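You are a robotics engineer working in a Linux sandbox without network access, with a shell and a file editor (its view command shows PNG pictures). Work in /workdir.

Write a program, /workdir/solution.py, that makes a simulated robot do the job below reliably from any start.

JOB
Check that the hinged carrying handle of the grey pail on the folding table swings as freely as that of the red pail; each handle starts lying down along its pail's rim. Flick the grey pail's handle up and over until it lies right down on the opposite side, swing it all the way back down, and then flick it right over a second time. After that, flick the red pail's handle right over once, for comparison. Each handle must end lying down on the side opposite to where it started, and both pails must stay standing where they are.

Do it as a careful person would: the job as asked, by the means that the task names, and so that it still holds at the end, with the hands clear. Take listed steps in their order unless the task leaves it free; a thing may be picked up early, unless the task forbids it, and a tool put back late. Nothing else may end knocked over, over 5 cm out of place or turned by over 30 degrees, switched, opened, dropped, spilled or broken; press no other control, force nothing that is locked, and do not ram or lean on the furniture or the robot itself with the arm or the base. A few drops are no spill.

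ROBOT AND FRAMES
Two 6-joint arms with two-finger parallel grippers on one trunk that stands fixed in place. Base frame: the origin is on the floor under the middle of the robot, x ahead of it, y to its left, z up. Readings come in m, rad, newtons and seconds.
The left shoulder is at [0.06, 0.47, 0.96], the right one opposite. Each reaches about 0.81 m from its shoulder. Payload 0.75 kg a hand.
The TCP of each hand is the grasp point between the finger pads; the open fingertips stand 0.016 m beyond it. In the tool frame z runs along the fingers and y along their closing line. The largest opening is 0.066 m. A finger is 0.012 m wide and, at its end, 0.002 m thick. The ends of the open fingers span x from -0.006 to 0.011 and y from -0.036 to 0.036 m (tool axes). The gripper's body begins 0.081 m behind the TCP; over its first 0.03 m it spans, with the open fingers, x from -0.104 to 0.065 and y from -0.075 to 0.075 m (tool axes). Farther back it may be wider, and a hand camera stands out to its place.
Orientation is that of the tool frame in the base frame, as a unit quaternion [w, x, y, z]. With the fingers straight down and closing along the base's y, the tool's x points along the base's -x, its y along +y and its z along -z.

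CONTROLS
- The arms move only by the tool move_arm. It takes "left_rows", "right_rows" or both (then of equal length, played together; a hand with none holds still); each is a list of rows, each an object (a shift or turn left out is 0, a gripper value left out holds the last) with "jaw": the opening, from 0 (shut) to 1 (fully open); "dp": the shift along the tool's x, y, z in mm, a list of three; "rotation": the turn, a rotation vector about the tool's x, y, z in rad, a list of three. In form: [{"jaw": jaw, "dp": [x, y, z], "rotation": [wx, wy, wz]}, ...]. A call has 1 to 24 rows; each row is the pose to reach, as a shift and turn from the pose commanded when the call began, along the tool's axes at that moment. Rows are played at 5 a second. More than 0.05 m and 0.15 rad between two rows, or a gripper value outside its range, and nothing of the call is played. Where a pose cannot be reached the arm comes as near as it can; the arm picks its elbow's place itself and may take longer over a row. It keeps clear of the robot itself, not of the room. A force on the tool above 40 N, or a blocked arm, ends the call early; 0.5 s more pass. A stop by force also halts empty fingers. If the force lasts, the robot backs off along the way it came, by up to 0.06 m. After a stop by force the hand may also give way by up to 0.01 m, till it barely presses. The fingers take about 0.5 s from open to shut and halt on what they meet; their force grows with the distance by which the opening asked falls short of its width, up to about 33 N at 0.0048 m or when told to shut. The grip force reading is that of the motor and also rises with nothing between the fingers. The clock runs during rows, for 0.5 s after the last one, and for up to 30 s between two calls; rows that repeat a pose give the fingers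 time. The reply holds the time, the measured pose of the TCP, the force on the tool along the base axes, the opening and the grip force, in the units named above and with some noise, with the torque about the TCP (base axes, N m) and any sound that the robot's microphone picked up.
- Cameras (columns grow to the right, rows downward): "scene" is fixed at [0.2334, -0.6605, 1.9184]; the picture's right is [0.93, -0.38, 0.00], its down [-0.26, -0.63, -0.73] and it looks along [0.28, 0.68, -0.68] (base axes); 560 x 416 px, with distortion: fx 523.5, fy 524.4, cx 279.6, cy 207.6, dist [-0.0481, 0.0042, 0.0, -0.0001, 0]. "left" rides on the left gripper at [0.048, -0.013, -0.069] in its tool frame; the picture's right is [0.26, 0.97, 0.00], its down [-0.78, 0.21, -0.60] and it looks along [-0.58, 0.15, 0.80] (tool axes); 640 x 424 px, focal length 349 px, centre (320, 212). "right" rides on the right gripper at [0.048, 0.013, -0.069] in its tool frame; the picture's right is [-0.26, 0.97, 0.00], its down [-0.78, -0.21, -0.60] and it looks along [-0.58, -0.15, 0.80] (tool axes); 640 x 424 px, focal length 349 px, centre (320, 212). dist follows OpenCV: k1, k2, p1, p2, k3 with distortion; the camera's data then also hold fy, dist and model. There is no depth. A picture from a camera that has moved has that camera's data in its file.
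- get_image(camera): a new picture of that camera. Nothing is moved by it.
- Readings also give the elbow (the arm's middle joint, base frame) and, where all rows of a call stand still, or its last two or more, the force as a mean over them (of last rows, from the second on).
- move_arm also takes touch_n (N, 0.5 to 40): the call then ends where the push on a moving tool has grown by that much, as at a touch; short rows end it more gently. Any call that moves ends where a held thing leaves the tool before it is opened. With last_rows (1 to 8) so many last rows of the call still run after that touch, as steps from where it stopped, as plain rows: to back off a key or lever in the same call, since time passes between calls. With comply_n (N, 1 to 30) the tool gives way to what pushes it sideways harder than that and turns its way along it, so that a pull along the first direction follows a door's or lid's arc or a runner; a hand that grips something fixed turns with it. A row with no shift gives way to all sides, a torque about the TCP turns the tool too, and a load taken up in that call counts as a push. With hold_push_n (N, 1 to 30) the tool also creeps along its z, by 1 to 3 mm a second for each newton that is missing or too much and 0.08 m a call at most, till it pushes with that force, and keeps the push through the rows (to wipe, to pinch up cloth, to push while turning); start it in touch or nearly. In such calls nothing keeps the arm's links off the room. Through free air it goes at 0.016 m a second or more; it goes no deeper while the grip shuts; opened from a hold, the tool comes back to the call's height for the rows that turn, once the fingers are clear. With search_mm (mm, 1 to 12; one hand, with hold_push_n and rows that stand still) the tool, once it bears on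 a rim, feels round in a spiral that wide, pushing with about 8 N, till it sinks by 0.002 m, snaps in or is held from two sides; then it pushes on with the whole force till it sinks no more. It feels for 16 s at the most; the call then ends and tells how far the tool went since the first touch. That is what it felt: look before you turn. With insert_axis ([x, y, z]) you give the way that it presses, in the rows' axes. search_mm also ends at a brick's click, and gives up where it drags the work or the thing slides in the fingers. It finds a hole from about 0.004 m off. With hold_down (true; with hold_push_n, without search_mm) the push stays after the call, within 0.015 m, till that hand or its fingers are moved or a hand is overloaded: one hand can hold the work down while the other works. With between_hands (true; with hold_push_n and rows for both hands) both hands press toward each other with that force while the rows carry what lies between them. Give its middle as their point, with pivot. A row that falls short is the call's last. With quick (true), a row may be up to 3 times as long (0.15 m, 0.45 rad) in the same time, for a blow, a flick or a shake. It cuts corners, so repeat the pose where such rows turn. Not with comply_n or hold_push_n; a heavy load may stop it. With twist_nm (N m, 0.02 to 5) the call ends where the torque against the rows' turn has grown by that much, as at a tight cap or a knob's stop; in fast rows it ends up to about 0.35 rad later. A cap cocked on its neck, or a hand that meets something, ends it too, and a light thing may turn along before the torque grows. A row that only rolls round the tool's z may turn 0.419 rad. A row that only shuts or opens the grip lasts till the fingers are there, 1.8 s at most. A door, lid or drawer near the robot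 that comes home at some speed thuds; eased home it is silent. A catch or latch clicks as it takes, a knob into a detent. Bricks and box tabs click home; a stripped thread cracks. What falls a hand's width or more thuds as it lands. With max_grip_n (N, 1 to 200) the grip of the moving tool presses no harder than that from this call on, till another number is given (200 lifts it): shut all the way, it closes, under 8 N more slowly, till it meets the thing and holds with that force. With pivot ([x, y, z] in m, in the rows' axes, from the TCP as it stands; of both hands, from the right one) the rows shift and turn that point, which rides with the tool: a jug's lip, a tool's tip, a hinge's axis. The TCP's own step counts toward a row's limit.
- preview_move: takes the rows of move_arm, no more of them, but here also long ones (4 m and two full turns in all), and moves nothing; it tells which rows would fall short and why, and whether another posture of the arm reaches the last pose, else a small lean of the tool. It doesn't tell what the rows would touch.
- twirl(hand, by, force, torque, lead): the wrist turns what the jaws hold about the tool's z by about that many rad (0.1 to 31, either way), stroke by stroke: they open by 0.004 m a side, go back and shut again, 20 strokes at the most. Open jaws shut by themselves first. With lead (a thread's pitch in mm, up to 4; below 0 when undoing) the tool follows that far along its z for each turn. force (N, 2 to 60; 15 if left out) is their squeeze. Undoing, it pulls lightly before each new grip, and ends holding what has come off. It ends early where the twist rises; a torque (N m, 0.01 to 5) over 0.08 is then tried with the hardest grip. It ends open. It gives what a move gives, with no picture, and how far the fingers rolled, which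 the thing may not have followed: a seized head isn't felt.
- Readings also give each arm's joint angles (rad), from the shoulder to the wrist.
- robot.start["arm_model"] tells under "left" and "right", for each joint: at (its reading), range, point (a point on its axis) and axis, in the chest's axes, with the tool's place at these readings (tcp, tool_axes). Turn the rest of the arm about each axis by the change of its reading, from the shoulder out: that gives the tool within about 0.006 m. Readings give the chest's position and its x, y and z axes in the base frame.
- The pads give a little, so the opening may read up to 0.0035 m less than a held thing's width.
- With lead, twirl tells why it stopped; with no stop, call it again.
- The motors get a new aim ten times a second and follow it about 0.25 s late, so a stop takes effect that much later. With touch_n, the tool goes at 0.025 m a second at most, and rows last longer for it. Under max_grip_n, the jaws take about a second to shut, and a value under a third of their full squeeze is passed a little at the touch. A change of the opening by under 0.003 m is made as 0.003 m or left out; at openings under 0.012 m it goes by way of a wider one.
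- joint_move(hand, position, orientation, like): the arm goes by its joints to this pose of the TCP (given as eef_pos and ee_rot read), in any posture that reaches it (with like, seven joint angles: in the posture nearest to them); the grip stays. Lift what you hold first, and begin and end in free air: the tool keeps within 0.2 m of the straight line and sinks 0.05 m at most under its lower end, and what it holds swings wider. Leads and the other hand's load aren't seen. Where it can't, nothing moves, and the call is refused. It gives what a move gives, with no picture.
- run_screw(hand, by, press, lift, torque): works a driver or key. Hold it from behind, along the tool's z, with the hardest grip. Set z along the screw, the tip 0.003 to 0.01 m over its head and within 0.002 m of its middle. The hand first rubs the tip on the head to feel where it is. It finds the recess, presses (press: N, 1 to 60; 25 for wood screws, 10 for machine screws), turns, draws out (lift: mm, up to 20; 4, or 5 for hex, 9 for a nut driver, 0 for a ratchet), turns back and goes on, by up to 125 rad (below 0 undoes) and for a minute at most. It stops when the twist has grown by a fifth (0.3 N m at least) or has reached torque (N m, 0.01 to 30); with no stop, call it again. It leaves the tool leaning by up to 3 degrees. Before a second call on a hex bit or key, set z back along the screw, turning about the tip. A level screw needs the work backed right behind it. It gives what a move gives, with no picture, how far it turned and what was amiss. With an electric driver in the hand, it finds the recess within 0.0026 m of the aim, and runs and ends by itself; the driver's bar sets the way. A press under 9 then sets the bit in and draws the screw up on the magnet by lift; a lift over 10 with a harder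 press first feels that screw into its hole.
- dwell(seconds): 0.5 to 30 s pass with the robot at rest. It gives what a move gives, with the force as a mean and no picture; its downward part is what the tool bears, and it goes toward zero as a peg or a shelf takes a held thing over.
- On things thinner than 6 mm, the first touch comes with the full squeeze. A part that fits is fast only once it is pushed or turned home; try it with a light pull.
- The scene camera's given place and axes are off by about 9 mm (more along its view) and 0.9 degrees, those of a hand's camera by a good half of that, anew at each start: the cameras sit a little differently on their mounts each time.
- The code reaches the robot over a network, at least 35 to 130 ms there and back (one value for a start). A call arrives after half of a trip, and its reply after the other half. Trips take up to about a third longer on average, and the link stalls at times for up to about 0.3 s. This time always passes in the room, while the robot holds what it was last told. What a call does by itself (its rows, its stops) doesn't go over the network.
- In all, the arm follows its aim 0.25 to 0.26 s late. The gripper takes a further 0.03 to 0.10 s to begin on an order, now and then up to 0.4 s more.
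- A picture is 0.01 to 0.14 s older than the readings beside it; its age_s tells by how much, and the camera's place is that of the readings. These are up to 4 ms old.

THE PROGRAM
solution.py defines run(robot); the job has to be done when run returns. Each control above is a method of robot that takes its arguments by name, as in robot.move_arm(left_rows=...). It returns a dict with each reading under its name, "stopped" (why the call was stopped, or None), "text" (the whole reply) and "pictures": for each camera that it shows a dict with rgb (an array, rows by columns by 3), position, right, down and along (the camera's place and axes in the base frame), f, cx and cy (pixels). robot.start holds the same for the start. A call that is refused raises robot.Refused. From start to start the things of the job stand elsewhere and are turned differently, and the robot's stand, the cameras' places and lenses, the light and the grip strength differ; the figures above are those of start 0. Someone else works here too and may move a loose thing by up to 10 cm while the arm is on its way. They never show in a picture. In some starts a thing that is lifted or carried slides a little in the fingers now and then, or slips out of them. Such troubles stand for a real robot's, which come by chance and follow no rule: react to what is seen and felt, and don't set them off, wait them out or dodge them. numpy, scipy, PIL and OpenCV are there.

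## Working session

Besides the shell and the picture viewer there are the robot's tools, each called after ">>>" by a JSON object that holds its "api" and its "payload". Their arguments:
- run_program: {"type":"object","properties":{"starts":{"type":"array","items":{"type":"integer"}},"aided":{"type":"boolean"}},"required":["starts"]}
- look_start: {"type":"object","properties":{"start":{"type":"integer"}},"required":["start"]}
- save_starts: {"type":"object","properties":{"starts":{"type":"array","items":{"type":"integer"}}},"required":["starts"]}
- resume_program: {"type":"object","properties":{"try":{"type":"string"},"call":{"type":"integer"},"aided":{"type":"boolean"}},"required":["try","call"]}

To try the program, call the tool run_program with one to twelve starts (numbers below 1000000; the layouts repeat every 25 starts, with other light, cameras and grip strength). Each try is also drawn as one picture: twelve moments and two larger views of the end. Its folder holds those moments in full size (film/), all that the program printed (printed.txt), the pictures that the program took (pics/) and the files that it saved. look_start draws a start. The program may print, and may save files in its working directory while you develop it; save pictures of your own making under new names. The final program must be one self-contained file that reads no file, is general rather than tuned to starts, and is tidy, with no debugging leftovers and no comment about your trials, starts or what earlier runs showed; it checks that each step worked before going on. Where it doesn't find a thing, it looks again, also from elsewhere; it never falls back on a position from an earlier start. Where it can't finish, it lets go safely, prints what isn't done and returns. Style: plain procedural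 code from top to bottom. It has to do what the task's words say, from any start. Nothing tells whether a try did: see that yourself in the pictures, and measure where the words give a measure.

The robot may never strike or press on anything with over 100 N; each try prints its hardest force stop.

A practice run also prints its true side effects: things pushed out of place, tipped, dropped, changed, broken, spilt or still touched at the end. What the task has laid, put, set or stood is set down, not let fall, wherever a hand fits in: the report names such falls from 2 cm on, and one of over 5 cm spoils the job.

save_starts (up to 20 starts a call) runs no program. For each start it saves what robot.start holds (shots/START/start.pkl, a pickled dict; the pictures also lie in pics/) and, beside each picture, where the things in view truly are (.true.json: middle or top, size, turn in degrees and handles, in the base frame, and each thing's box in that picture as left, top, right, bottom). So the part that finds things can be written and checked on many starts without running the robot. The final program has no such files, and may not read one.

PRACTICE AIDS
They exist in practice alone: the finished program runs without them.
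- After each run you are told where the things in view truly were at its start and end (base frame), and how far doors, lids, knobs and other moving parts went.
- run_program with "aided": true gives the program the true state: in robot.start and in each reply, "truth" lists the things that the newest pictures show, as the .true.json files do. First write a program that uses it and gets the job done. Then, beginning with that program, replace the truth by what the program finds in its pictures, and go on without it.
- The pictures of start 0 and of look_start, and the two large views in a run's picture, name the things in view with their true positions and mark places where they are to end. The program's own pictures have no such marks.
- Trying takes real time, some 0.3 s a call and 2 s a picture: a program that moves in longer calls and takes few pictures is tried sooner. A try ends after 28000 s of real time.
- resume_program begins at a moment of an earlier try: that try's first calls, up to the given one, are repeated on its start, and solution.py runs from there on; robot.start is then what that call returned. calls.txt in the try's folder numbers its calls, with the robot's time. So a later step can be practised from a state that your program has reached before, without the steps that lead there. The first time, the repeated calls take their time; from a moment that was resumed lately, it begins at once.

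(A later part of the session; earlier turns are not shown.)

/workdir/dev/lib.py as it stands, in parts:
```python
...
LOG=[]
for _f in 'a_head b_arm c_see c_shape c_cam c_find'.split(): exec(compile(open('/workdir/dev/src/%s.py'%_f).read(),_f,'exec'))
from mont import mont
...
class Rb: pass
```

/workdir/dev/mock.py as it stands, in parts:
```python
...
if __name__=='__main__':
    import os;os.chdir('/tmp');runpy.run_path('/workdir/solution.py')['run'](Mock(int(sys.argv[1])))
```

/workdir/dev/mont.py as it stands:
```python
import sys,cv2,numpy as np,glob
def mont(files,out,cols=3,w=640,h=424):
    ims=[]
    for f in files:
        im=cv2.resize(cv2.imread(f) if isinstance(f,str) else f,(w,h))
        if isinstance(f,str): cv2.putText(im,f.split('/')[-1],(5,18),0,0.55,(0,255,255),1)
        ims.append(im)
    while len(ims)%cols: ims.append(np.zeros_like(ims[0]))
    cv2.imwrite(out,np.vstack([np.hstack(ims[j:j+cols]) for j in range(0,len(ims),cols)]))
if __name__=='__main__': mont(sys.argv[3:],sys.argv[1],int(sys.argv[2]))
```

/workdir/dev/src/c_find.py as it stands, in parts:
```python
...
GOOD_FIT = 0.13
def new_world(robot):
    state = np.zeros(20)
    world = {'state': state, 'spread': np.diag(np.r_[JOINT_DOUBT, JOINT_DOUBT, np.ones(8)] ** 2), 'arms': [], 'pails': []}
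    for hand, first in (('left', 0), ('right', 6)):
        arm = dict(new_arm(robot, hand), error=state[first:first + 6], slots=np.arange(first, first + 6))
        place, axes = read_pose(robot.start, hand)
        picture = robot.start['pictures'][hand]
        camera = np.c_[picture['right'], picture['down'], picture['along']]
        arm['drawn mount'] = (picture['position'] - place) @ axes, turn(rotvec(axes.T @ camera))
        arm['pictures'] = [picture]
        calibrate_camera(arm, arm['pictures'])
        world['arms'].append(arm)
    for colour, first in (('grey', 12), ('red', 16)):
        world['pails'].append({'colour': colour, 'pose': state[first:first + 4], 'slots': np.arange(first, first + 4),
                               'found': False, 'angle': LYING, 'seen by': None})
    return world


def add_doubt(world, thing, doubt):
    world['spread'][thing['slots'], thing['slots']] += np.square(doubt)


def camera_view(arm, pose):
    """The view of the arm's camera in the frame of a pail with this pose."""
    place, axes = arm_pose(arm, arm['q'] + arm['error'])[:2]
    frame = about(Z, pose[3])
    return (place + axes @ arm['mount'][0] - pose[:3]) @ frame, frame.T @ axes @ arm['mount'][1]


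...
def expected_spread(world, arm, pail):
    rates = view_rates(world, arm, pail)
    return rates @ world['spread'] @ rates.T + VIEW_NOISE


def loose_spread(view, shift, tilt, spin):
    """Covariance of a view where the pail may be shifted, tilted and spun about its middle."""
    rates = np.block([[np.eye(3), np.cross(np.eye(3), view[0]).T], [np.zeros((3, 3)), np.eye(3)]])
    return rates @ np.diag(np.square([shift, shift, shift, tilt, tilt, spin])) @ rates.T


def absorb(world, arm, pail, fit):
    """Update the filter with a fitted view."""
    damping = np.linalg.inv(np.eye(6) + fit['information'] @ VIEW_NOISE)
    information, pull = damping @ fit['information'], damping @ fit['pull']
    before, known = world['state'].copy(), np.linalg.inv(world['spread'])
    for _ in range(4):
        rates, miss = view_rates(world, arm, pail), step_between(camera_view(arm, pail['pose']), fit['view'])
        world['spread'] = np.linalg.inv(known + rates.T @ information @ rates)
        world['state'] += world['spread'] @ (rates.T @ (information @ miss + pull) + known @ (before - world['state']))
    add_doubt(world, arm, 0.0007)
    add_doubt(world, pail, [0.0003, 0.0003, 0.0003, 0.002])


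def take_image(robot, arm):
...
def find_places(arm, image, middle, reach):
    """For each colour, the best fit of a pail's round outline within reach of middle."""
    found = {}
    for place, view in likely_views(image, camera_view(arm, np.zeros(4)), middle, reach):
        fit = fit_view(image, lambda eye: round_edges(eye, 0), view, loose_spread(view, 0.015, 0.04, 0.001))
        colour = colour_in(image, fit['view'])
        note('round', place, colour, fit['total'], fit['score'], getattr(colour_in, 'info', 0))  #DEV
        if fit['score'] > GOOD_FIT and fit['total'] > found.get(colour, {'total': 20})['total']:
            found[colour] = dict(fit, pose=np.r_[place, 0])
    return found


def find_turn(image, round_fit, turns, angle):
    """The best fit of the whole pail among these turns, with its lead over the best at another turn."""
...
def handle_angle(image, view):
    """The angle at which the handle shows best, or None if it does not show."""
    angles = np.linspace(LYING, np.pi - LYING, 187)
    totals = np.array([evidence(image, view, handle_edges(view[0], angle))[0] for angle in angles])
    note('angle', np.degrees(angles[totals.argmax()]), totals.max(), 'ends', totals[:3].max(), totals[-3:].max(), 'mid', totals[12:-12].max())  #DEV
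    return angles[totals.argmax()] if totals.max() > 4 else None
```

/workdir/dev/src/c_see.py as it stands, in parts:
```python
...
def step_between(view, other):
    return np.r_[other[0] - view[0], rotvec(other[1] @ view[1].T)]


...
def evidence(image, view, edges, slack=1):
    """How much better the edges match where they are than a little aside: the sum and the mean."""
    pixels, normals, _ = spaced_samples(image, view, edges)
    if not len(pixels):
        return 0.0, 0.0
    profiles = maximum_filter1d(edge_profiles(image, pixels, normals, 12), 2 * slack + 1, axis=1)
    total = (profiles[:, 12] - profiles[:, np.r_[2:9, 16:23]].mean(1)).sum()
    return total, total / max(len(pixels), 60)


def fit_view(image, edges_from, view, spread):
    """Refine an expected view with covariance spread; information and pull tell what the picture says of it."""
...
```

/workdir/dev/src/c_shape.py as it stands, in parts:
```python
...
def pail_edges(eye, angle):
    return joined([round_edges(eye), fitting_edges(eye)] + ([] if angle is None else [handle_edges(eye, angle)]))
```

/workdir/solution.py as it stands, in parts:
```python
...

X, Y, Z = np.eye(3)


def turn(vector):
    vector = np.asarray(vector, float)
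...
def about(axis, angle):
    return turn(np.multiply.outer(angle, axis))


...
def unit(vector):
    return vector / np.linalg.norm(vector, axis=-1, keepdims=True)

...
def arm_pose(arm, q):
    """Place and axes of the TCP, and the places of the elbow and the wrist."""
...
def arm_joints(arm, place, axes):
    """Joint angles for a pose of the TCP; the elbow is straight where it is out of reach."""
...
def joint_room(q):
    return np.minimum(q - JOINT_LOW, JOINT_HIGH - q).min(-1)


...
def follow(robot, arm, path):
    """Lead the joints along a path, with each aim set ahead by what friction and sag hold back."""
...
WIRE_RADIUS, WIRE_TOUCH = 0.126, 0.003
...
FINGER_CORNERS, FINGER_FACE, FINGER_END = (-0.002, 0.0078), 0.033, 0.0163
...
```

```bash
cd /workdir/dev; python - <<'E'
s=open('src/c_see.py').read()
s=s.replace('''    """How much better the edges match where they are than a little aside: the sum and the mean."""''','''    """How much better the edges match where they are than a little aside: a log odds, and the mean."""''')
s=s.replace("    return total, total / max(len(pixels), 60)","    return total - 0.1 * len(pixels), total / max(len(pixels), 60)")
open('src/c_see.py','w').write(s)
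s=open('src/c_find.py').read()
s=s.replace("{'total': 20}","{'total': 7}").replace("totals.max() > 4","totals.max() > 1.5")
s=s.replace("slots=np.arange(first, first + 6))","slots=np.arange(first, first + 6), looks=0)")
s=s.replace("    add_doubt(world, arm, 0.0007)\n","    arm['looks'] += 1\n    add_doubt(world, arm, 0.0007)\n")
s=s.replace("'found': False, 'angle': LYING, 'seen by': None}","'found': False, 'turn known': False, 'angle': LYING, 'seen by': None}")
open('src/c_find.py','w').write(s)
E
cp src/d_plan.py old_d_plan.py
cat > src/d_plan.py <<'E'

# ---------------------------------------------------------------- planning
# A way to swing a handle holds the hinge end, the finger, how far round from the hinge the finger takes
# the wire, and, at the start, middle and end, the angle at which it crosses the wire and its hook-like tilt.

WORK_MIDDLE = np.array([0.55, 0.0, 1.1])
WIRE_TOUCH, CORNER_RADIUS, STAND_OFF = 0.003, 0.1215, 0.09
PAST_TOP = np.radians(112)
WAY_LOW = np.radians([16, 25, 25, 25, -2, -30, -36])
WAY_HIGH = np.radians([50, 85, 90, 95, 25, 30, 35])
HAND_POINTS = np.array([(x, side * y, z) for x, y, z in (
    (0.003, 0.035, FINGER_END), (-0.022, 0.04, -0.04), (0.02, 0.04, -0.04), (-0.022, 0.058, -0.04), (0.02, 0.058, -0.04),
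    (-0.04, 0.075, -0.081), (0.03, 0.075, -0.081), (0.065, 0.045, -0.075), (0.065, 0.0, -0.075), (-0.104, 0.03, -0.081),
    (-0.104, 0.03, -0.13), (-0.07, 0.03, -0.081), (0.04, 0.075, -0.13), (-0.04, 0.075, -0.13), (0.03, 0.03, -0.2),
    (-0.03, 0.03, -0.2)) for side in (1, -1)])


def clearance(world, arm, q, active=None, tips=True):
    """Least distance of the hand and forearm from the table, the robot, the pails and the active handle's arc."""
    place, axes, elbow, wrist = arm_pose(arm, q)
    hand = HAND_POINTS if tips else HAND_POINTS[2:]
    points = np.concatenate([place[..., None, :] + hand @ np.swapaxes(axes, -1, -2),
                             np.stack([elbow, (elbow + wrist) / 2, wrist], -2)], -2)
    other = next(one for one in world['arms'] if one is not arm)
    gap = np.minimum(np.hypot(np.maximum(points[..., 0], 0), points[..., 1]) - 0.14,
                     np.linalg.norm(points - arm_pose(other, other['home'])[0] - 0.1 * Z, axis=-1) - 0.14)
    for pail in world['pails']:
        offset = points - (pail['pose'][:3] if pail['found'] else WORK_MIDDLE)
        out, up = np.hypot(offset[..., 0], offset[..., 1]), offset[..., 2]
        if pail is active:
            gap = np.minimum(gap, np.hypot(out, np.maximum(up, 0)) - 0.135)
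        else:
            gap = np.minimum(gap, np.maximum(out - (0.135 if pail['found'] else 0.38), up - 0.025))
        gap = np.minimum(gap, up - FOOT_HEIGHT - 0.05)
    return (gap - np.r_[np.zeros(len(hand)), 0.04, 0.04, 0.04]).min(-1)


def swing_pose(pail, side, way, angle, back=0.0, reach_in=0.0):
    """Pose of the TCP with the handle raised by angle from this side, drawn back along the fingers by back."""
    end, finger, around, *knots = np.moveaxis(np.asarray(way), -1, 0)[..., None, None]
    angle = np.asarray(angle)[..., None]
    part = np.clip(angle / PAST_TOP, 0, 1)
    cross, hook = ((1 - part) ** 2 * first + 2 * part * (1 - part) * middle + part ** 2 * last
                   for first, middle, last in (knots[:3], knots[3:]))
    frame = about(Z, pail['pose'][3])
    lying, hinge = side * frame[:, 0], end * frame[:, 1]
    bow, ahead = np.cos(angle) * lying + np.sin(angle) * Z, np.cos(angle) * Z - np.sin(angle) * lying
    outward, along = np.sin(around) * bow + np.cos(around) * hinge, np.cos(around) * bow - np.sin(around) * hinge
    face, inward = np.cos(hook) * ahead + np.sin(hook) * outward, np.sin(hook) * ahead - np.cos(hook) * outward
    z = np.cos(cross) * along + np.sin(cross) * inward
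    x = np.cross(finger * face, z)
    hook = knots[3]
    depth = (WIRE_RADIUS - WIRE_TOUCH * np.sin(hook) - CORNER_RADIUS + reach_in) / np.cos(hook)
    corner = pail['pose'][:3] + WIRE_RADIUS * outward - WIRE_TOUCH * face + depth * inward
    deepest = np.where((np.cross(finger * ahead, along) * -outward).sum(-1, keepdims=True) > 0, *FINGER_CORNERS[::-1])
    place = corner - deepest * x + FINGER_FACE * face - (FINGER_END + np.asarray(back)[..., None]) * z
    return place, np.stack([x, finger * face, z], -1)


def wire_angle(way, height):
    """The handle's angle at which the wire is at this height where the finger takes it."""
    return np.arcsin(height / (WIRE_RADIUS * np.sin(way[..., 2])))


def start_angle(way, raised):
    """The angle on the arc at which the fingertip is safely behind the wire."""
    return raised - wire_angle(way, 0.009)


def way_costs(world, arm, pail, side, raised, ways):
    first = start_angle(ways, raised)[:, None]
    angles = first + (np.maximum(PAST_TOP, first + 0.7) - first) * np.r_[0, 0, np.linspace(0, 1, 9), 1]
    place, axes = swing_pose(pail, side, ways, angles, np.r_[STAND_OFF, 0.04, np.zeros(9), 0.05])
    q = arm_joints(arm, place, axes)
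    short = np.linalg.norm(arm_pose(arm, q)[0] - place, axis=-1).max(1)
    room, gap = joint_room(arm, q).min(1), clearance(world, arm, q, pail, tips=False).min(1)
    leading = place + axes[..., 1] * FINGER_FACE * ways[:, 1, None, None] + axes[..., 2] * FINGER_END - pail['pose'][:3]
    lip_gap = np.hypot(np.hypot(leading[..., 0], leading[..., 1]) - 0.12, np.maximum(leading[..., 2] - 0.015, 0)).min(1)
    travel = np.abs(np.diff(q, axis=1))
    around, cross0, cross1, cross2, hook0, hook1, hook2 = np.degrees(ways[:, 2:].T)
    camera = unit(place[:, 2] + axes[:, 2] @ arm['mount'][0] - place[:, 2] - axes[:, 2, :, 2] * FINGER_END)
    head_on = (camera * unit((place[:, 2] - pail['pose'][:3]) * [1, 1, 0])).sum(1)
    wishes = [(45 - around) / 12, np.maximum(50 - cross0, 0) / 17, (55 - cross1) / 40, (55 - cross2) / 40,
              (18 - hook0) / 15, (18 - hook1) / 25, (18 - hook2) / 25, np.maximum(head_on - 0.6, 0) / 0.3,
              np.maximum(0.3 - room, 0) / 0.15, np.maximum(0.03 - gap, 0) / 0.015]
    faults = [short * 20, -room * 2, (0.005 - gap) * 20, (0.012 - lip_gap) * 20, travel.max((1, 2)) - 0.7]
    fault = np.maximum(faults, 0).sum(0)
    return np.square(wishes).sum(0) + 0.3 * travel.sum((1, 2)) + np.where(fault > 1e-6, 100 + 300 * fault, 0)


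def plan_swing(world, arm, pail, side, raised):
    """The cost and the best way for this arm, by the cross-entropy method; from 100 on it is not feasible."""
    random, best = np.random.default_rng(0), (np.inf, None)
    for choice in itertools.product((1, -1), (1, -1)):
        values = random.uniform(WAY_LOW, WAY_HIGH, (500, 7))
        for _ in range(9):
            ways = np.c_[np.tile(choice, (len(values), 1)), values]
            costs = way_costs(world, arm, pail, side, raised, ways)
            if costs.min() < best[0]:
                best = costs.min(), ways[costs.argmin()]
            if costs.min() > 400:
                break
            top = values[np.argsort(costs)[:20]]
            values = np.clip(top[random.integers(20, size=200)] + random.normal(size=(200, 7)) * (0.7 * top.std(0) + 0.01), WAY_LOW, WAY_HIGH)
    return best


def look_joints(world, arm, target, wishes, active=None):
    """Joints that aim the camera at target from near one of the wished places; None if there are none."""
    random = np.random.default_rng(0)
    offsets = random.normal(size=(6000, 3)) * 0.08
    eyes = np.asarray(wishes)[random.integers(len(wishes), size=6000)] + offsets
    along = unit(target - eyes)
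    right = unit(np.cross(along, Z))
    axes = np.stack([right, np.cross(along, right), along], -1) @ about(Z, random.uniform(-np.pi, np.pi, 6000)) @ arm['mount'][1].T
    q = arm_joints(arm, eyes - axes @ arm['mount'][0], axes)
    good = (joint_room(arm, q) > 0.1) & (clearance(world, arm, q, active) > 0.06) & (np.linalg.norm(target - eyes, axis=1) > 0.29)
    costs = (offsets ** 2).sum(1) / 0.08 ** 2 + 0.6 * np.abs(q - arm['q']).sum(1)
    return q[good][costs[good].argmin()] if good.any() else None


def transit(robot, world, arm, goal, active=None):
    """Go to these joints through free air, by way of one other posture where that is safer."""
    start, random = arm['q'] + arm['error'], np.random.default_rng(0)
    scatter = random.normal(size=(400, 6)) * [0.3, 0.3, 0.3, 0.4, 0.4, 0.4] * random.uniform(size=(400, 1)) ** 0.5
    vias = start + np.linspace(0.5, [0, 1], 200).reshape(-1, 1) * (goal - start) + np.r_[np.zeros((1, 6)), scatter[1:] - [0, 0.2, 0, 0, 0, 0]]
    paths = np.concatenate([np.linspace(start, vias, 16, axis=1), np.linspace(vias, goal, 16, axis=1)], 1)
    gaps = clearance(world, arm, paths, active)
    from_ends = [gaps[:, [k]] + 0.25 * np.linalg.norm(arm_pose(arm, paths)[0] - arm_pose(arm, paths[:, [k]])[0], axis=-1) for k in (0, -1)]
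    lack = (np.minimum(np.minimum(*from_ends), 0.06) - gaps).max(1)
    costs = np.abs(np.diff(paths, axis=1)).sum((1, 2)) + 150 * lack + 1000 * (joint_room(arm, vias) < 0)
    best = costs.argmin()
    note('transit', arm['hand'], 'lack', lack[best], 'gap', gaps[best].min(), 'ends', gaps[0, 0], gaps[0, -1])  #DEV
    return gaps[best].min() > min(gaps[0, 0], gaps[0, -1], 0.015) - 0.005 and follow(robot, arm, [vias[best], goal])

E
cat > src/e_job.py <<'E'

# ---------------------------------------------------------------- the job


def park_others(robot, world, arm):
    for other in world['arms']:
        if other is not arm and np.abs(other['q'] - other['home']).max() > 0.1:
            transit(robot, world, other, other['home'] + other['error'], other.get('pail'))


def look(robot, world, arm, target, wishes, pail=None):
    """A picture of target from near one of the wished places; None if the arm can't get there."""
    park_others(robot, world, arm)
    q = look_joints(world, arm, target, wishes, pail)
    if q is None or not transit(robot, world, arm, q, arm.get('pail')):
        return None
    arm['pail'] = pail
    return take_image(robot, arm)


def find_pails(robot, world):
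    """Look over the table, from more and more places, till both pails are found."""
    for ahead, aside, height in ((0, 0.12, 0.38), (0, -0.12, 0.45), (0.1, 0.3, 0.45), (-0.1, 0, 0.3)):
        for arm in world['arms']:
            target = WORK_MIDDLE + [ahead, aside * arm['side'], -0.05]
            image = look(robot, world, arm, target, [target + [-0.32, 0.2 * arm['side'], height]])
            fits = find_places(arm, image, WORK_MIDDLE, (0.27, 0.5, 0.072)) if image else {}
            for pail in world['pails']:
                fit = fits.get(pail['colour'])
                if fit and not pail['found']:
                    pail['pose'][:], pail['found'] = fit['pose'], True
                    add_doubt(world, pail, 0.5)
                    absorb(world, arm, pail, fit)
                    pail['pose'][3] = find_turn(image, fit, np.radians(np.arange(-180, 180, 2)), LYING)['pose'][3]
                    report(world, arm, pail, 'found', fit, LYING)  #DEV
            if all(pail['found'] for pail in world['pails']):
                return True
    return False


def inspect(robot, world, arm, pail):
    """Look at the whole pail from an end of its hinge, to learn its pose and its handle's angle."""
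    pail['seen by'] = None
    for swerve, height in np.c_[np.radians([0, 30, -30, 55, -55, 0, 90]), [0.14, 0.2, 0.1, 0.16, 0.22, 0.3, 0.25]]:
        middle, hinge = pail['pose'][:3].copy(), about(Z, pail['pose'][3] + swerve) @ Y
        image = look(robot, world, arm, middle - 0.02 * Z, [middle + end * 0.3 * hinge + height * Z for end in (1, -1)], pail)
        fit = find_places(arm, image, middle, (0.135, 0.135, 0.036)).get(pail['colour']) if image else None
        if not fit:
            continue
        if pail['turn known']:
            fit = find_turn(image, fit, pail['pose'][3] + np.radians(np.arange(-45, 45, 1.5)), None)
        else:
            fit = find_turn(image, fit, pail['pose'][3] + np.radians(np.arange(-180, 180, 1.5)), LYING)
        angle = handle_angle(image, fit['view'])
        if angle is None or fit['score'] < GOOD_FIT:
            continue
        whole = fit_view(image, lambda eye: pail_edges(eye, angle), fit['view'], loose_spread(fit['view'], 0.002, 0.01, 0.02))
        if not pail['turn known']:
            pail['pose'][3] = fit['pose'][3]
            if fit['lead'] < 4:
                continue
        miss = step_between(camera_view(arm, pail['pose']), whole['view'])
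        spread = expected_spread(world, arm, pail) + loose_spread(whole['view'], 0.002, 0.01, 0.02)
        note('inspect chi', miss @ np.linalg.solve(spread, miss))  #DEV
        if miss @ np.linalg.solve(spread, miss) > 30:
            add_doubt(world, pail, [0.1, 0.1, 0.005, 0.5])
        absorb(world, arm, pail, whole)
        pail['angle'], pail['turn known'], pail['seen by'] = angle, True, arm
        report(world, arm, pail, 'inspect', whole, angle)  #DEV
        if arm['looks'] > 1:
            return True
    return pail['seen by'] is arm


def track(robot, world, arm, pail):
    """Refine the pail's pose from close by. Returns False if it isn't where it should be."""
    image = take_image(robot, arm)
    fit = fit_view(image, lambda eye: pail_edges(eye, pail['angle']), camera_view(arm, pail['pose']),
                   expected_spread(world, arm, pail))
    if fit['score'] > GOOD_FIT and fit['surprise'] < 40:
        absorb(world, arm, pail, fit)
    report(world, arm, pail, 'track', fit, pail['angle'])  #DEV
    return fit['score'] > GOOD_FIT and fit['surprise'] < 40


def from_side(side, angle):
    """The handle's angle as counted from this side, and the other way round."""
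    return angle if side > 0 else np.pi - angle


def wire_height(robot, world, arm, pail, side, way, planned):
    """How high the wire has come beside the lip, seen with the finger under it."""
    image, view = take_image(robot, arm), camera_view(arm, pail['pose'])
    spread = expected_spread(world, arm, pail) + loose_spread(view, 0.003, 0.02, 0.01)
    angles = np.linspace(LYING, planned + wire_angle(way, 0.004), 30)
    fits = [fit_view(image, lambda eye: pail_edges(eye, from_side(side, angle)), view, spread) for angle in angles]
    best = np.argmax([fit['total'] for fit in fits])
    report(world, arm, pail, 'lift', fits[best], from_side(side, angles[best]))  #DEV
    note('heights', np.array([fit['total'] for fit in fits]).round().astype(int).tolist())  #DEV
    return WIRE_RADIUS * np.sin(way[2]) * np.sin(angles[best])


def lead_handle(robot, world, arm, pail, side, way):
    """Slip a finger under the wire and lead it over the top. Returns whether the handle came up."""
    raised = from_side(side, pail['angle'])
    first, beside_lip = start_angle(way, raised), wire_angle(way, 0.018)
    at = {'angle': first, 'back': STAND_OFF}
    world['way'] = way  #DEV

    def joints(angles, backs):
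        return arm_joints(arm, *swing_pose(pail, side, way, angles, backs, pail['reach in']))

    def go(angle, back, rows):
        path = joints(np.linspace(at['angle'], angle, rows + 1)[1:], np.linspace(at['back'], back, rows + 1)[1:])
        at.update(angle=angle, back=back)
        return follow(robot, arm, path)

    if not transit(robot, world, arm, joints([first], [STAND_OFF])[0], pail):
        return False
    for back in (0.04, 0.015, 0):
        if not (track(robot, world, arm, pail) and go(first, back, 4)):
            go(first, STAND_OFF, 4)
            return False
    if not track(robot, world, arm, pail):
        go(first, STAND_OFF, 4)
        return False
    if raised < beside_lip:
        moved = go(beside_lip, 0, 6)
        height = wire_height(robot, world, arm, pail, side, way, beside_lip)
        note('height', height * 1000)  #DEV
        if height < 0.0125 or not moved:
            caught = height > 0.001
            pail['reach in'] += -0.002 if caught else 0.002
            if caught:
                go(first, 0, 5)
            go(at['angle'], 0.06, 4)
            return False
    last = max(PAST_TOP, first + 0.7)
    for stop in np.radians(STOPS):  #DEV
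        if at['angle'] < stop: go(stop, 0, 4); take_image(robot, arm); report(world, arm, pail, 'arc%.0f' % np.degrees(stop), None, None)  #DEV
    go(last, 0, int(np.ceil((last - at['angle']) / 0.12)))
    go(last, 0.06, 3)
    return True


def swing_over(robot, world, pail):
    """Bring the handle from the side where it lies right down onto the other. Returns whether it lies there."""
    side, pail['reach in'] = None, 0.0
    for _ in range(8):
        towards = side or (1 if pail['angle'] < np.pi / 2 else -1)
        plans = [(*plan_swing(world, arm, pail, towards, from_side(towards, pail['angle'])), arm) for arm in world['arms']]
        cost, way, arm = min(plans, key=lambda plan: plan[0] - 1.5 * (plan[2] is pail['seen by']))
        note('PLAN', pail['colour'], towards, arm['hand'], [plan[0] for plan in plans], way[:2], np.degrees(way[2:]).round())  #DEV
        if pail['seen by'] is arm:
            if cost >= 100:
                return False
            if lead_handle(robot, world, arm, pail, towards, way):
                side = towards
            add_doubt(world, pail, [0.008, 0.008, 0, 0.06])
        if not inspect(robot, world, arm, pail):
            return False
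        if side and from_side(side, pail['angle']) > np.radians(176):
            return True
    return False


def run(robot):
    world = new_world(robot)
    grey, red = world['pails']
    steps = [(grey, "flick the grey pail's handle over"), (grey, "swing the grey pail's handle back"),
             (grey, "flick the grey pail's handle over a second time"), (red, "flick the red pail's handle over")]
    try:
        if find_pails(robot, world):
            while steps and swing_over(robot, world, steps[0][0]):
                print('Done:', steps.pop(0)[1])
        else:
            print('The two pails were not found.')
        park_others(robot, world, None)
    except robot.Refused as refusal:
        print('The robot refused a call:', refusal)
    for _, text in steps:
        print('Not done:', text)
E
cat > src/z_dev.py <<'E'


import pickle, traceback
NAMES = {'grey': 'well pail handle', 'red': 'flush pail handle'}
NOTES, TRUE = [], {}
def fmt(v):
    if isinstance(v, (float, np.floating)): return '%.3f' % v if abs(v) < 2 else '%.1f' % v
    if isinstance(v, np.ndarray): return np.array2string(v, precision=3, suppress_small=True, max_line_width=300)
    if isinstance(v, (tuple, list)): return '(' + ' '.join(map(fmt, v)) + ')'
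    return str(v)
def note(*a): NOTES.append(' '.join(map(fmt, a)))
def report(world, arm, pail, tag, fit, angle):
    pic = [l for l in LOG if l['kind'] == 'pic']; l = pic[-1]
    tr = l['truth'] or []; tr = tr['things'] if isinstance(tr, dict) else tr
    t = next((t for t in tr if t['name'] == NAMES[pail['colour']]), None)
    view = camera_view(arm, pail['pose'])
    l.setdefault('fits', []).append(dict(tag=tag, name=pail['colour'], view=fit and fit['view'], angle=angle, ekf=view, true=t, way=world.get('way')))
    l['mount'] = arm['mount']
    txt = '#%d %s %s %s' % (len(pic) - 1, pail['colour'], arm['hand'][0], tag)
    if fit: txt += ' s%.2f T%.0f u%.0f a%.1f' % (fit['score'], fit['total'], fit['surprise'], np.degrees(angle))
    if tag[:3] in ('tra', 'lif', 'arc'):
        for nm, v in (('ekf', view), ('fit', fit and fit['view'])):
            if v is None: continue
            R = v[1] @ arm['mount'][1].T; p = v[0] - R @ arm['mount'][0]
            c = min((p + R @ [x, -world['way'][1] * FINGER_FACE, FINGER_END] for x in FINGER_CORNERS), key=np.linalg.norm)
            txt += ' %s r%.1f z%.1f' % (nm, 1e3 * (np.linalg.norm(c) if tag[:3] == 'arc' else np.hypot(*c[:2])), 1e3 * c[2])
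        txt += ' drv' + fmt((1e3 * [m for m in LOG if 'err' in m][-1]['err']).round(1))
    else: txt += ' pose %s %.1f err %s' % (fmt(pail['pose'][:3]), np.degrees(pail['pose'][3]), fmt((arm['error'] * 1e3).round()))
    if t: txt += ' | true %.1f %s %.0f' % (90 - t['now'], t['pivot'], (np.degrees(np.arctan2(t['axis'][1], t['axis'][0])) + 90) % 360 - 180)
    NOTES.append(txt)
run0 = run
def run(robot):
    LOG.append(dict(kind='start', start=dict(robot.start)))
    try: run0(robot)
    except Exception: NOTES.append(traceback.format_exc()); print('CRASH')
    pickle.dump(LOG, open('log.pkl', 'wb')); open('notes.txt', 'w').write('\n'.join(NOTES) + '\n')
E
cat > build.py <<'E'
import sys,re
parts='a_head b_arm c_see c_shape c_cam c_find d_plan e_job'.split()
src=lambda n:open('/workdir/dev/src/%s.py'%n).read()
s=''.join(map(src,parts))
if sys.argv[1]=='final': s=re.sub(r'\n{4,}','\n\n\n','\n'.join(l for l in s.split('\n') if '#DEV' not in l))
else: s=s.replace('X, Y, Z = np.eye(3)\n','X, Y, Z = np.eye(3)\nLOG = []\nSTOPS = %s\n'%sys.argv[1],1)+src('z_dev')+(sys.argv[2] if len(sys.argv)>2 else '')
open('/workdir/solution.py','w').write(s)
E
sed -i "s/c_cam c_find'/c_cam c_find d_plan e_job'/" lib.py
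cat > tplan.py <<'E'
from lib import *
def truths(n):
    T={}
    for cam in ('scene','left','right'):
        for k in (n,n+25,n+50):
            for t in json.load(open(f'/workdir/shots/{k}/pics/000_{cam}.true.json'))['things']: T[t['name']]=t
    return T
def mkworld(n):
    r=Rb();r.start=pickle.load(open(f'/workdir/shots/{n}/start.pkl','rb'));w=new_world(r);T=truths(n%25)
    for p in w['pails']: t=T[NAMES[p['colour']]];p['pose'][:]=np.r_[t['pivot'],np.arctan2(t['axis'][1],t['axis'][0])-np.pi/2];p['found']=True
    return w
if __name__=='__main__':
  for n in range(int(sys.argv[1]),15,2):
    w=mkworld(n);g,r=w['pails']
    for nm,p,side in (('g+',g,1),('g-',g,-1),('r+',r,1)):
        t0=time.time();pl=[plan_swing(w,a,p,side,LYING) for a in w['arms']];k=int(pl[1][0]<pl[0][0]);c,way=pl[k];a=w['arms'][k]
        q=arm_joints(a,*swing_pose(p,side,way,np.linspace(-0.15,PAST_TOP,12)))
        print('%2d'%n,nm,'LR'[k],'%.1f/%.1f'%(c,pl[1-k][0]),way[:2].astype(int),np.degrees(way[2:]).round().astype(int),'bend %.2f room %.2f gap %.3f %.1fs'%(q[:,2].min(),joint_room(a,q).min(),clearance(w,a,q,p,False).min(),time.time()-t0),flush=True)
E
(python tplan.py 0 > /tmp/a.txt 2>&1 & python tplan.py 1 > /tmp/b.txt 2>&1; wait); sort -n -s /tmp/a.txt /tmp/b.txt
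```

```text
 0 g+ L 2.5/1184.1 [ 1 -1] [48 71 68 69 15 19 26] bend 1.29 room 0.28 gap 0.026 0.6s
 0 g- L 2.2/1456.0 [1 1] [39 51 55 51 12 19 22] bend 1.76 room 0.29 gap 0.021 0.5s
 0 r+ R 3.4/1108.5 [-1  1] [38 47 44 62 13 11  4] bend 0.58 room 0.24 gap 0.018 0.5s
 1 g+ L 1.7/670.9 [ 1 -1] [42 60 50 53 15 17 21] bend 0.85 room 0.45 gap 0.023 0.5s
 1 g- L 3.8/707.3 [ 1 -1] [41 70 52 55 17 16 16] bend 1.24 room 0.56 gap 0.025 0.4s
 1 r+ R 4.0/646.4 [-1  1] [32 48 42 58 12 14  4] bend 0.48 room 0.23 gap 0.020 0.4s
 2 g+ R 3.8/17.3 [-1 -1] [35 57 50 45 16 18 12] bend 1.14 room 0.28 gap 0.020 0.5s
 2 g- L 3.7/4.4 [-1  1] [43 85 47 56 17 15 29] bend 0.55 room 0.30 gap 0.018 0.6s
 2 r+ R 3.7/7.4 [ 1 -1] [36 41 40 56 17 10 16] bend 1.27 room 0.37 gap 0.013 0.6s
 3 g+ L 2.1/686.5 [ 1 -1] [39 52 48 58 13 16 18] bend 0.53 room 0.28 gap 0.021 0.5s
 3 g- L 3.9/715.6 [ 1 -1] [41 69 52 54 18 16 18] bend 0.88 room 0.63 gap 0.023 0.3s
 3 r+ R 11.5/643.8 [-1  1] [ 27  28  37  46   5   2 -12] bend 0.46 room 0.18 gap 0.010 0.3s
 4 g+ L 3.7/936.4 [ 1 -1] [50 74 79 74 15 20 24] bend 1.13 room 0.28 gap 0.027 0.5s
 4 g- L 1.8/1284.3 [1 1] [41 57 54 57 13 16 24] bend 1.59 room 0.69 gap 0.023 0.4s
 4 r+ R 2.0/1631.8 [-1  1] [46 70 64 66 14 19 26] bend 1.48 room 0.29 gap 0.027 0.5s
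 5 g+ L 5.7/20.3 [ 1 -1] [31 46 41 61 16 10 -7] bend 0.47 room 0.20 gap 0.017 0.5s
 5 g- L 4.3/5.1 [ 1 -1] [39 85 57 51 15 16 26] bend 0.56 room 0.31 gap 0.017 0.7s
 5 r+ R 1.8/778.6 [-1  1] [42 58 52 50 14 17 18] bend 0.67 room 0.37 gap 0.023 0.5s
 6 g+ L 9.1/638.2 [ 1 -1] [ 24  41  35  43  20   9 -13] bend 0.41 room 0.16 gap 0.013 0.4s
 6 g- L 6.1/7.3 [ 1 -1] [29 85 53 54 16 21 35] bend 0.49 room 0.24 gap 0.014 0.5s
 6 r+ R 1.9/629.2 [-1  1] [41 55 52 53 12 17 17] bend 0.64 room 0.35 gap 0.023 0.5s
 7 g+ L 1.6/1686.4 [ 1 -1] [44 68 54 58 16 20 23] bend 1.16 room 0.52 gap 0.025 0.6s
 7 g- L 4.0/1894.4 [ 1 -1] [40 60 48 50 16 17 16] bend 1.67 room 0.46 gap 0.021 0.5s
 7 r+ R 4.0/4.5 [ 1 -1] [47 40 44 49 19 15 22] bend 0.75 room 0.48 gap 0.010 0.6s
 8 g+ L 2.2/948.9 [ 1 -1] [39 53 46 60 12 17 16] bend 0.53 room 0.28 gap 0.022 0.5s
 8 g- L 3.8/1052.6 [ 1 -1] [41 72 53 55 17 17 17] bend 0.84 room 0.59 gap 0.024 0.4s
 8 r+ R 3.7/686.9 [-1  1] [35 44 38 61 11 16  8] bend 0.51 room 0.26 gap 0.018 0.5s
 9 g+ L 3.9/646.0 [ 1 -1] [34 45 33 65 12 15  8] bend 0.48 room 0.23 gap 0.018 0.6s
 9 g- L 3.7/318.4 [ 1 -1] [37 84 52 54 16 23 19] bend 0.54 room 0.29 gap 0.022 0.5s
 9 r+ R 3.1/663.0 [-1  1] [39 48 42 59 13 13  6] bend 0.54 room 0.27 gap 0.019 0.5s
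10 g+ L 5.0/506.8 [-1  1] [32 37 42 44 15 16  7] bend 1.67 room 0.50 gap 0.012 0.5s
10 g- L 3.1/19.1 [-1  1] [40 65 53 56 18 17 21] bend 1.48 room 0.51 gap 0.022 0.5s
10 r+ R 4.5/21.0 [-1  1] [37 48 42 62 13  5 -4] bend 0.67 room 0.19 gap 0.019 0.6s
11 g+ L 9.2/130.6 [-1  1] [32 25 68 85  5 12 16] bend 0.95 room 0.41 gap 0.008 0.7s
11 g- L 4.0/17.0 [-1  1] [43 72 57 72 17 15 31] bend 0.96 room 0.58 gap 0.025 0.6s
11 r+ R 1.7/644.8 [-1  1] [41 58 55 55 12 16 22] bend 1.34 room 0.42 gap 0.024 0.5s
12 g+ L 2.2/260.3 [ 1 -1] [42 54 50 58 14 16 13] bend 0.67 room 0.26 gap 0.021 0.6s
12 g- L 3.6/9.7 [ 1 -1] [40 85 50 56 16 19 17] bend 1.06 room 0.48 gap 0.024 0.6s
12 r+ R 10.2/402.1 [-1  1] [ 31  38  42  72  10  -6 -18] bend 0.60 room 0.09 gap 0.015 0.4s
13 g+ L 2.0/893.1 [ 1 -1] [40 55 49 57 13 17 17] bend 0.70 room 0.32 gap 0.022 0.5s
13 g- L 3.7/1001.0 [ 1 -1] [41 85 52 60 15 17 20] bend 1.02 room 0.50 gap 0.025 0.4s
13 r+ L 15.5/444.6 [1 1] [ 20  33  42  63  13 -16 -30] bend 1.09 room 0.29 gap 0.007 0.4s
14 g+ R 5.1/6.6 [-1 -1] [32 64 45 42 23 13 21] bend 0.60 room 0.25 gap 0.014 0.6s
14 g- L 2.8/7.4 [-1  1] [41 68 50 51 19 17 16] bend 1.14 room 0.55 gap 0.022 0.6s
14 r+ R 4.7/403.5 [-1  1] [34 45 42 64 12 10 -3] bend 0.60 room 0.20 gap 0.018 0.5s
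```

```bash
cd /workdir/dev; python build.py "[30,55,80]"; python -m pyflakes ../solution.py 2>&1 | head; wc -l ../solution.py
```

```text
python3.13: No module named pyflakes
951 ../solution.py
```

>>> {"api": "run_program", "payload": {"starts": [0], "aided": true}}

```text
start 0: the program ran to its end; ended at 273 s after 126 calls; force stops 0; side effects: flush pail was pushed out of place; picture: runs/017_start0/film.png
truly, at the start (base frame, m): well pail handle middle [0.577, 0.174, 1.094], turned to 93.0 degrees (shut 93.0, open -93.0); flush pail handle middle [0.666, -0.26, 1.094], turned to 93.0 degrees (shut 93.0, open -93.0); flush pail middle [0.55, -0.26, 1.0], turned 90.0 degrees; soap bar drawer middle [0.485, -0.362, 0.776], slid to 0.0 (shut 0.0, open 0.27)
truly, at the end (base frame, m): well pail handle middle [0.448, -0.016, 1.094], turned to -93.0 degrees (shut 93.0, open -93.0); flush pail handle middle [0.4, -0.195, 1.094], turned to -93.0 degrees (shut 93.0, open -93.0); flush pail middle [0.498, -0.256, 1.0], turned 58.0 degrees; soap bar drawer middle [0.485, -0.362, 0.776], slid to 0.0 (shut 0.0, open 0.27)
truly, parts that move: well pail handle turns from 93 (shut) to -93 (open) degrees: 93 at the start, -93 to 93 on the way, -93 at the end; flush pail handle turns from 93 (shut) to -93 (open) degrees: 93 at the start, -93 to 93 on the way, -93 at the end; soap bar drawer slides from 0 (shut) to 270 (open) mm: 0 at the start, 0 to 0 on the way, 0 at the end; moth block drawer slides from 0 (shut) to 270 (open) mm: 0 at the start, 0 to 0 on the way, 0 at the end
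Done: flick the grey pail's handle over
Done: swing the grey pail's handle back
Done: flick the grey pail's handle over a second time
Done: flick the red pail's handle over
```

```bash
cd /workdir/runs/017_start0; ls; grep -v '^round' notes.txt | cut -c1-210
```

```text
calls.txt
film
film.png
log.pkl
notes.txt
pics
printed.txt
solution.py
transit left lack -0.030 gap 0.090 ends 0.091 0.185
turn ((56 27.2 0.217) (32 16.2 0.174) (-6 15.9 0.179))
#0 grey l found s0.23 T16 u0 a-3.0 pose [0.51  0.07  1.102] 56.0 err [  0.   0.   0. -10.  -1.  -8.] | true -3.0 [0.515, 0.077, 1.1] 57
turn ((-4 17.4 0.223) (-64 16.1 0.227) (118 15.2 0.195))
#0 red l found s0.23 T12 u9 a-3.0 pose [ 0.538 -0.275  1.102] -4.0 err [  0.   0.   0. -13.  -2. -10.] | true -3.0 [0.55, -0.26, 1.1] 0
PLAN grey 1 left (2.5 1189.4) [ 1. -1.] [49. 72. 69. 66. 15. 21. 27.]
transit left lack -0.018 gap 0.078 ends 0.192 0.078
turn ((54 50.2 0.245) (-6 35.5 0.217) (234 35.0 0.201))
angle -3.0 5.8 ends 5.8 -5.1 mid -1.962
inspect chi 1.293
#1 grey l inspect s0.25 T51 u0 a-3.0 pose [0.52  0.077 1.1  ] 56.7 err [ -1.   0.  -1.   5. -15. -22.] | true -3.0 [0.515, 0.077, 1.1] 57
PLAN grey 1 left (2.5 1182.7) [ 1. -1.] [48. 74. 68. 69. 14. 17. 26.]
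transit left lack 0.000 gap 0.030 ends 0.089 0.030
#2 grey l track s0.20 T16 u1 a-3.0 ekf r200.6 z-42.9 fit r200.5 z-42.9 drv[ 0.2 -1.3  0.8] | true -3.0 [0.515, 0.077, 1.1] 57
#3 grey l track s0.19 T17 u0 a-3.0 ekf r158.3 z-27.5 fit r158.2 z-27.6 drv[-0.5  1.2  0.4] | true -3.0 [0.515, 0.077, 1.1] 57
#4 grey l track s0.23 T25 u2 a-3.0 ekf r132.9 z-19.8 fit r132.8 z-19.9 drv[-1.2 -1.5  0.5] | true -3.0 [0.515, 0.077, 1.1] 57
#5 grey l track s0.26 T33 u1 a-3.0 ekf r121.3 z-16.4 fit r121.3 z-16.6 drv[ 0.7  0.9 -0.7] | true -3.0 [0.515, 0.077, 1.1] 57
#6 grey l lift s0.24 T36 u2 a9.6 ekf r120.1 z14.1 fit r120.2 z14.2 drv[ 0.8 -0.3 -1.4] | true 10.0 [0.515, 0.077, 1.1] 57
heights (20 20 20 25 23 20 22 20 21 23 24 23 21 27 25 23 18 16 27 25 22 24 36 34 28 15 19 21 24 22)
height 15.5
#7 grey l arc30 ekf r119.4 z40.1 drv[-0.4 -1.1 -3.2] | true 27.4 [0.513, 0.076, 1.1] 59
#8 grey l arc55 ekf r120.9 z71.3 drv[ 0.4  0.5 -1.2] | true 52.2 [0.512, 0.077, 1.1] 59
#9 grey l arc80 ekf r123.4 z89.9 drv[-1.4  0.3  1.7] | true 77.4 [0.511, 0.078, 1.1] 60
transit left lack 0.000 gap 0.040 ends 0.040 0.090
turn ((60 47.5 0.273) (24 40.0 0.259) (92 36.1 0.238))
angle 182.0 5.4 ends -1.698 5.4 mid -1.366
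inspect chi 0.734
#10 grey l inspect s0.27 T53 u0 a182.0 pose [0.516 0.078 1.102] 59.7 err [ -2.  -2.  -3.   8. -17. -30.] | true 183.0 [0.511, 0.077, 1.1] 60
PLAN grey -1 left (2.3 1409.0) [1. 1.] [38. 50. 51. 49. 15. 20. 24.]
transit left lack 0.000 gap 0.019 ends 0.087 0.019
#11 grey l track s0.18 T12 u1 a182.0 ekf r193.1 z-29.8 fit r193.0 z-29.7 drv[ 2.8  2.6 -0.2] | true 183.0 [0.511, 0.077, 1.1] 60
#12 grey l track s0.21 T18 u2 a182.0 ekf r152.5 z-20.6 fit r152.5 z-20.3 drv[-0.3  0.7 -0.6] | true 183.0 [0.511, 0.077, 1.1] 60
#13 grey l track s0.21 T18 u0 a182.0 ekf r132.0 z-15.7 fit r132.0 z-15.6 drv[ 0.1  0.2 -0.1] | true 183.0 [0.511, 0.077, 1.1] 60
#14 grey l track s0.16 T8 u0 a182.0 ekf r119.6 z-13.1 fit r119.6 z-13.1 drv[ 1.2 -0.3 -0. ] | true 183.0 [0.511, 0.077, 1.1] 60
#15 grey l lift s0.23 T17 u3 a170.4 ekf r121.0 z12.7 fit r123.0 z11.6 drv[-0.2 -1.  -2.7] | true 170.2 [0.511, 0.077, 1.1] 61
heights (6 6 6 8 5 6 7 9 6 8 8 9 8 9 3 9 9 10 14 17 14 14 6 9 8 5 8 6 1 3)
height 13.0
#16 grey l arc30 ekf r121.4 z35.1 drv[-0.2 -0.6 -1.1] | true 153.5 [0.512, 0.077, 1.101] 60
#17 grey l arc55 ekf r122.8 z62.9 drv[-0.3  0.3  2. ] | true 126.3 [0.511, 0.078, 1.1] 60
#18 grey l arc80 ekf r123.1 z75.5 drv[-1.6 -0.7  1.3] | true 108.9 [0.512, 0.082, 1.1] 57
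transit left lack 0.000 gap 0.033 ends 0.033 0.066
turn ((58 50.3 0.271) (81 36.3 0.220) (21 33.0 0.210))
angle -3.0 4.6 ends 4.6 -4.7 mid -2.1
inspect chi 2.3
#19 grey l inspect s0.26 T55 u0 a-3.0 pose [0.517 0.083 1.102] 56.2 err [ -2.  -2.  -4.   9. -16. -29.] | true -3.0 [0.512, 0.082, 1.1] 57
PLAN grey 1 left (2.4 1250.3) [ 1. -1.] [48. 71. 64. 68. 14. 20. 28.]
transit left lack 0.000 gap 0.032 ends 0.065 0.032
#20 grey l track s0.23 T22 u2 a-3.0 ekf r204.4 z-37.1 fit r204.3 z-37.2 drv[2.1 2.8 5.4] | true -3.0 [0.512, 0.082, 1.1] 57
#21 grey l track s0.21 T20 u3 a-3.0 ekf r157.5 z-27.6 fit r157.4 z-27.7 drv[ 2.3  1.7 -0.1] | true -3.0 [0.512, 0.082, 1.1] 57
#22 grey l track s0.24 T28 u2 a-3.0 ekf r134.1 z-18.5 fit r134.0 z-18.6 drv[0.5 0.6 1.4] | true -3.0 [0.512, 0.082, 1.1] 57
#23 grey l track s0.25 T33 u0 a-3.0 ekf r120.2 z-15.7 fit r120.1 z-15.8 drv[-0.3 -0.5 -0.2] | true -3.0 [0.512, 0.082, 1.1] 57
#24 grey l lift s0.24 T35 u1 a9.0 ekf r121.5 z12.9 fit r122.5 z12.9 drv[ 1.3  1.1 -2.5] | true 9.2 [0.512, 0.083, 1.1] 56
heights (19 21 20 24 21 20 20 19 19 19 20 19 18 18 23 21 16 22 18 17 27 35 30 17 10 21 27 21 19 15)
height 14.6
#25 grey l arc30 ekf r120.8 z40.9 drv[ 0.3  0.4 -2.7] | true 27.8 [0.511, 0.082, 1.1] 57
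#26 grey l arc55 ekf r120.8 z73.4 drv[-0.7 -1.2  0.3] | true 54.4 [0.51, 0.082, 1.1] 57
#27 grey l arc80 ekf r122.0 z88.7 drv[-2.1 -0.5 -0. ] | true 79.0 [0.509, 0.082, 1.1] 58
transit left lack 0.000 gap 0.039 ends 0.039 0.090
turn ((58 46.3 0.275) (22 36.5 0.247) (82 36.3 0.235))
angle 182.0 4.4 ends -1.895 4.4 mid -0.858
inspect chi 0.267
#28 grey l inspect s0.27 T51 u0 a182.0 pose [0.515 0.083 1.102] 57.9 err [ -2.  -0.  -5.   9. -16. -30.] | true 183.0 [0.509, 0.082, 1.1] 58
PLAN red 1 right (1249.5 3.0) [-1.  1.] [39. 48. 45. 59. 11. 16.  7.]
transit left lack -0.030 gap 0.090 ends 0.090 0.208
transit right lack -0.005 gap 0.065 ends 0.112 0.065
turn ((4 59.4 0.266) (-91 40.8 0.200) (-176 39.9 0.206))
angle -3.0 5.3 ends 5.3 -5.2 mid -3.4
inspect chi 3.8
#29 red r inspect s0.26 T59 u0 a-3.0 pose [ 0.554 -0.27   1.101] -0.1 err [-23.   0.  -0.  -3. -17.  49.] | true -3.0 [0.55, -0.26, 1.1] 0
transit right lack -0.008 gap 0.068 ends 0.092 0.068
turn ((-3 44.1 0.262) (24 27.8 0.201) (-36 20.9 0.178))
angle 3.0 1.872 ends 0.171 -7.4 mid -2.2
inspect chi 1.184
#30 red r inspect s0.25 T45 u0 a3.0 pose [ 0.559 -0.268  1.1  ] -1.0 err [-14.   1.  -2.  -9. -27.  70.] | true -3.0 [0.55, -0.26, 1.1] 0
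PLAN red 1 right (1196.4 3.5) [-1.  1.] [39. 44. 42. 59. 14. 12.  2.]
transit right lack 0.069 gap -0.009 ends 0.065 0.059
transit right lack -0.005 gap 0.065 ends 0.065 0.121
turn ((-1 46.8 0.260) (-32 33.1 0.211) (-13 32.6 0.212))
angle -3.0 7.4 ends 7.4 -4.6 mid -3.4
inspect chi 0.075
#31 red r inspect s0.26 T54 u0 a-3.0 pose [ 0.56  -0.268  1.1  ] -1.2 err [-14.   1.  -1.  -8. -27.  71.] | true -3.0 [0.55, -0.26, 1.1] 0
PLAN red 1 right (1201.4 3.6) [-1.  1.] [38. 46. 45. 62. 12. 12.  3.]
transit right lack -0.000 gap 0.060 ends 0.125 0.060
#32 red r track s0.27 T28 u5 a-3.0 ekf r194.1 z-23.6 fit r193.9 z-23.9 drv[ 0.2 -1.4  3.5] | true -3.0 [0.55, -0.26, 1.1] 0
#33 red r track s0.29 T32 u2 a-3.0 ekf r149.4 z-20.7 fit r149.2 z-20.7 drv[-1.1  0.2 -0.6] | true -3.0 [0.55, -0.26, 1.1] 0
#34 red r track s0.28 T33 u1 a-3.0 ekf r131.5 z-16.4 fit r131.5 z-16.3 drv[ 0.1 -0.1  0.1] | true -3.0 [0.55, -0.26, 1.1] 0
#35 red r track s0.28 T35 u1 a-3.0 ekf r121.1 z-15.9 fit r121.2 z-15.8 drv[ 0.7  0.1 -1.5] | true -3.0 [0.55, -0.26, 1.1] 0
#36 red r lift s0.24 T32 u1 a11.0 ekf r120.4 z13.1 fit r121.5 z11.7 drv[-0.   0.3 -2. ] | true 10.5 [0.549, -0.259, 1.1] -1
heights (12 11 11 12 9 13 12 11 12 7 6 9 8 8 11 14 9 12 13 23 27 32 25 19 20 16 10 8 2 5)
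height 14.8
#37 red r arc30 ekf r122.8 z38.5 drv[ 0.9 -0.   2.6] | true 31.3 [0.55, -0.26, 1.1] 0
#38 red r arc55 ekf r121.5 z60.1 drv[ 0.5  0.3 -0.2] | true 49.8 [0.546, -0.261, 1.1] -2
#39 red r arc80 ekf r121.6 z74.1 drv[-3.9 -0.3  0.1] | true 55.5 [0.528, -0.265, 1.1] -15
transit right lack 0.000 gap 0.042 ends 0.042 0.085
turn ((-27 46.3 0.243) (33 42.7 0.230) (8 32.1 0.204))
angle -3.0 11.8 ends 11.8 -2.4 mid -2.4
inspect chi 111.6
#40 red r inspect s0.24 T58 u0 a-3.0 pose [ 0.512 -0.263  1.1  ] -29.0 err [-14.   3.  -4.  -9. -27.  70.] | true -3.0 [0.503, -0.255, 1.1] -29
PLAN red 1 right (1569.0 1.612) [-1.  1.] [43. 59. 51. 54. 13. 19. 21.]
transit right lack 0.000 gap 0.048 ends 0.101 0.048
#41 red r track s0.25 T19 u2 a-3.0 ekf r199.1 z-34.9 fit r199.0 z-34.8 drv[ 0.8  0.3 -1. ] | true -3.0 [0.503, -0.255, 1.1] -29
#42 red r track s0.29 T31 u2 a-3.0 ekf r154.3 z-23.4 fit r154.1 z-23.3 drv[-1.  -0.2  0. ] | true -3.0 [0.503, -0.255, 1.1] -29
#43 red r track s0.26 T30 u1 a-3.0 ekf r133.6 z-16.4 fit r133.5 z-16.4 drv[-0.5 -0.7  1.8] | true -3.0 [0.503, -0.255, 1.1] -29
#44 red r track s0.22 T23 u1 a-3.0 ekf r120.5 z-14.9 fit r120.5 z-14.9 drv[ 0.1  0.1 -0.3] | true -3.0 [0.503, -0.255, 1.1] -29
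#45 red r lift s0.28 T38 u3 a9.9 ekf r120.8 z12.3 fit r118.1 z11.1 drv[ 1.   0.  -3.1] | true 9.3 [0.502, -0.256, 1.1] -29
heights (18 20 17 19 20 18 19 21 22 17 16 16 20 19 16 13 13 18 20 30 33 38 36 22 18 20 19 13 14 11)
height 14.7
#46 red r arc30 ekf r121.0 z37.9 drv[ 0.9 -0.1 -1.7] | true 27.4 [0.502, -0.256, 1.1] -29
#47 red r arc55 ekf r122.4 z68.0 drv[ 0.6 -0.2  1.4] | true 53.1 [0.501, -0.256, 1.1] -30
#48 red r arc80 ekf r121.0 z81.2 drv[-1.1  1.2  0.3] | true 75.0 [0.498, -0.256, 1.1] -32
transit right lack 0.000 gap 0.036 ends 0.036 0.102
turn ((-33 47.6 0.253) (12 33.2 0.207) (-69 30.8 0.199))
angle 183.0 5.8 ends -5.8 5.8 mid -0.239
inspect chi 1.326
#49 red r inspect s0.25 T54 u0 a183.0 pose [ 0.508 -0.262  1.101] -32.9 err [-12.   1.  -4. -10. -25.  72.] | true 183.0 [0.498, -0.256, 1.1] -32
transit right lack -0.042 gap 0.102 ends 0.102 0.118
```

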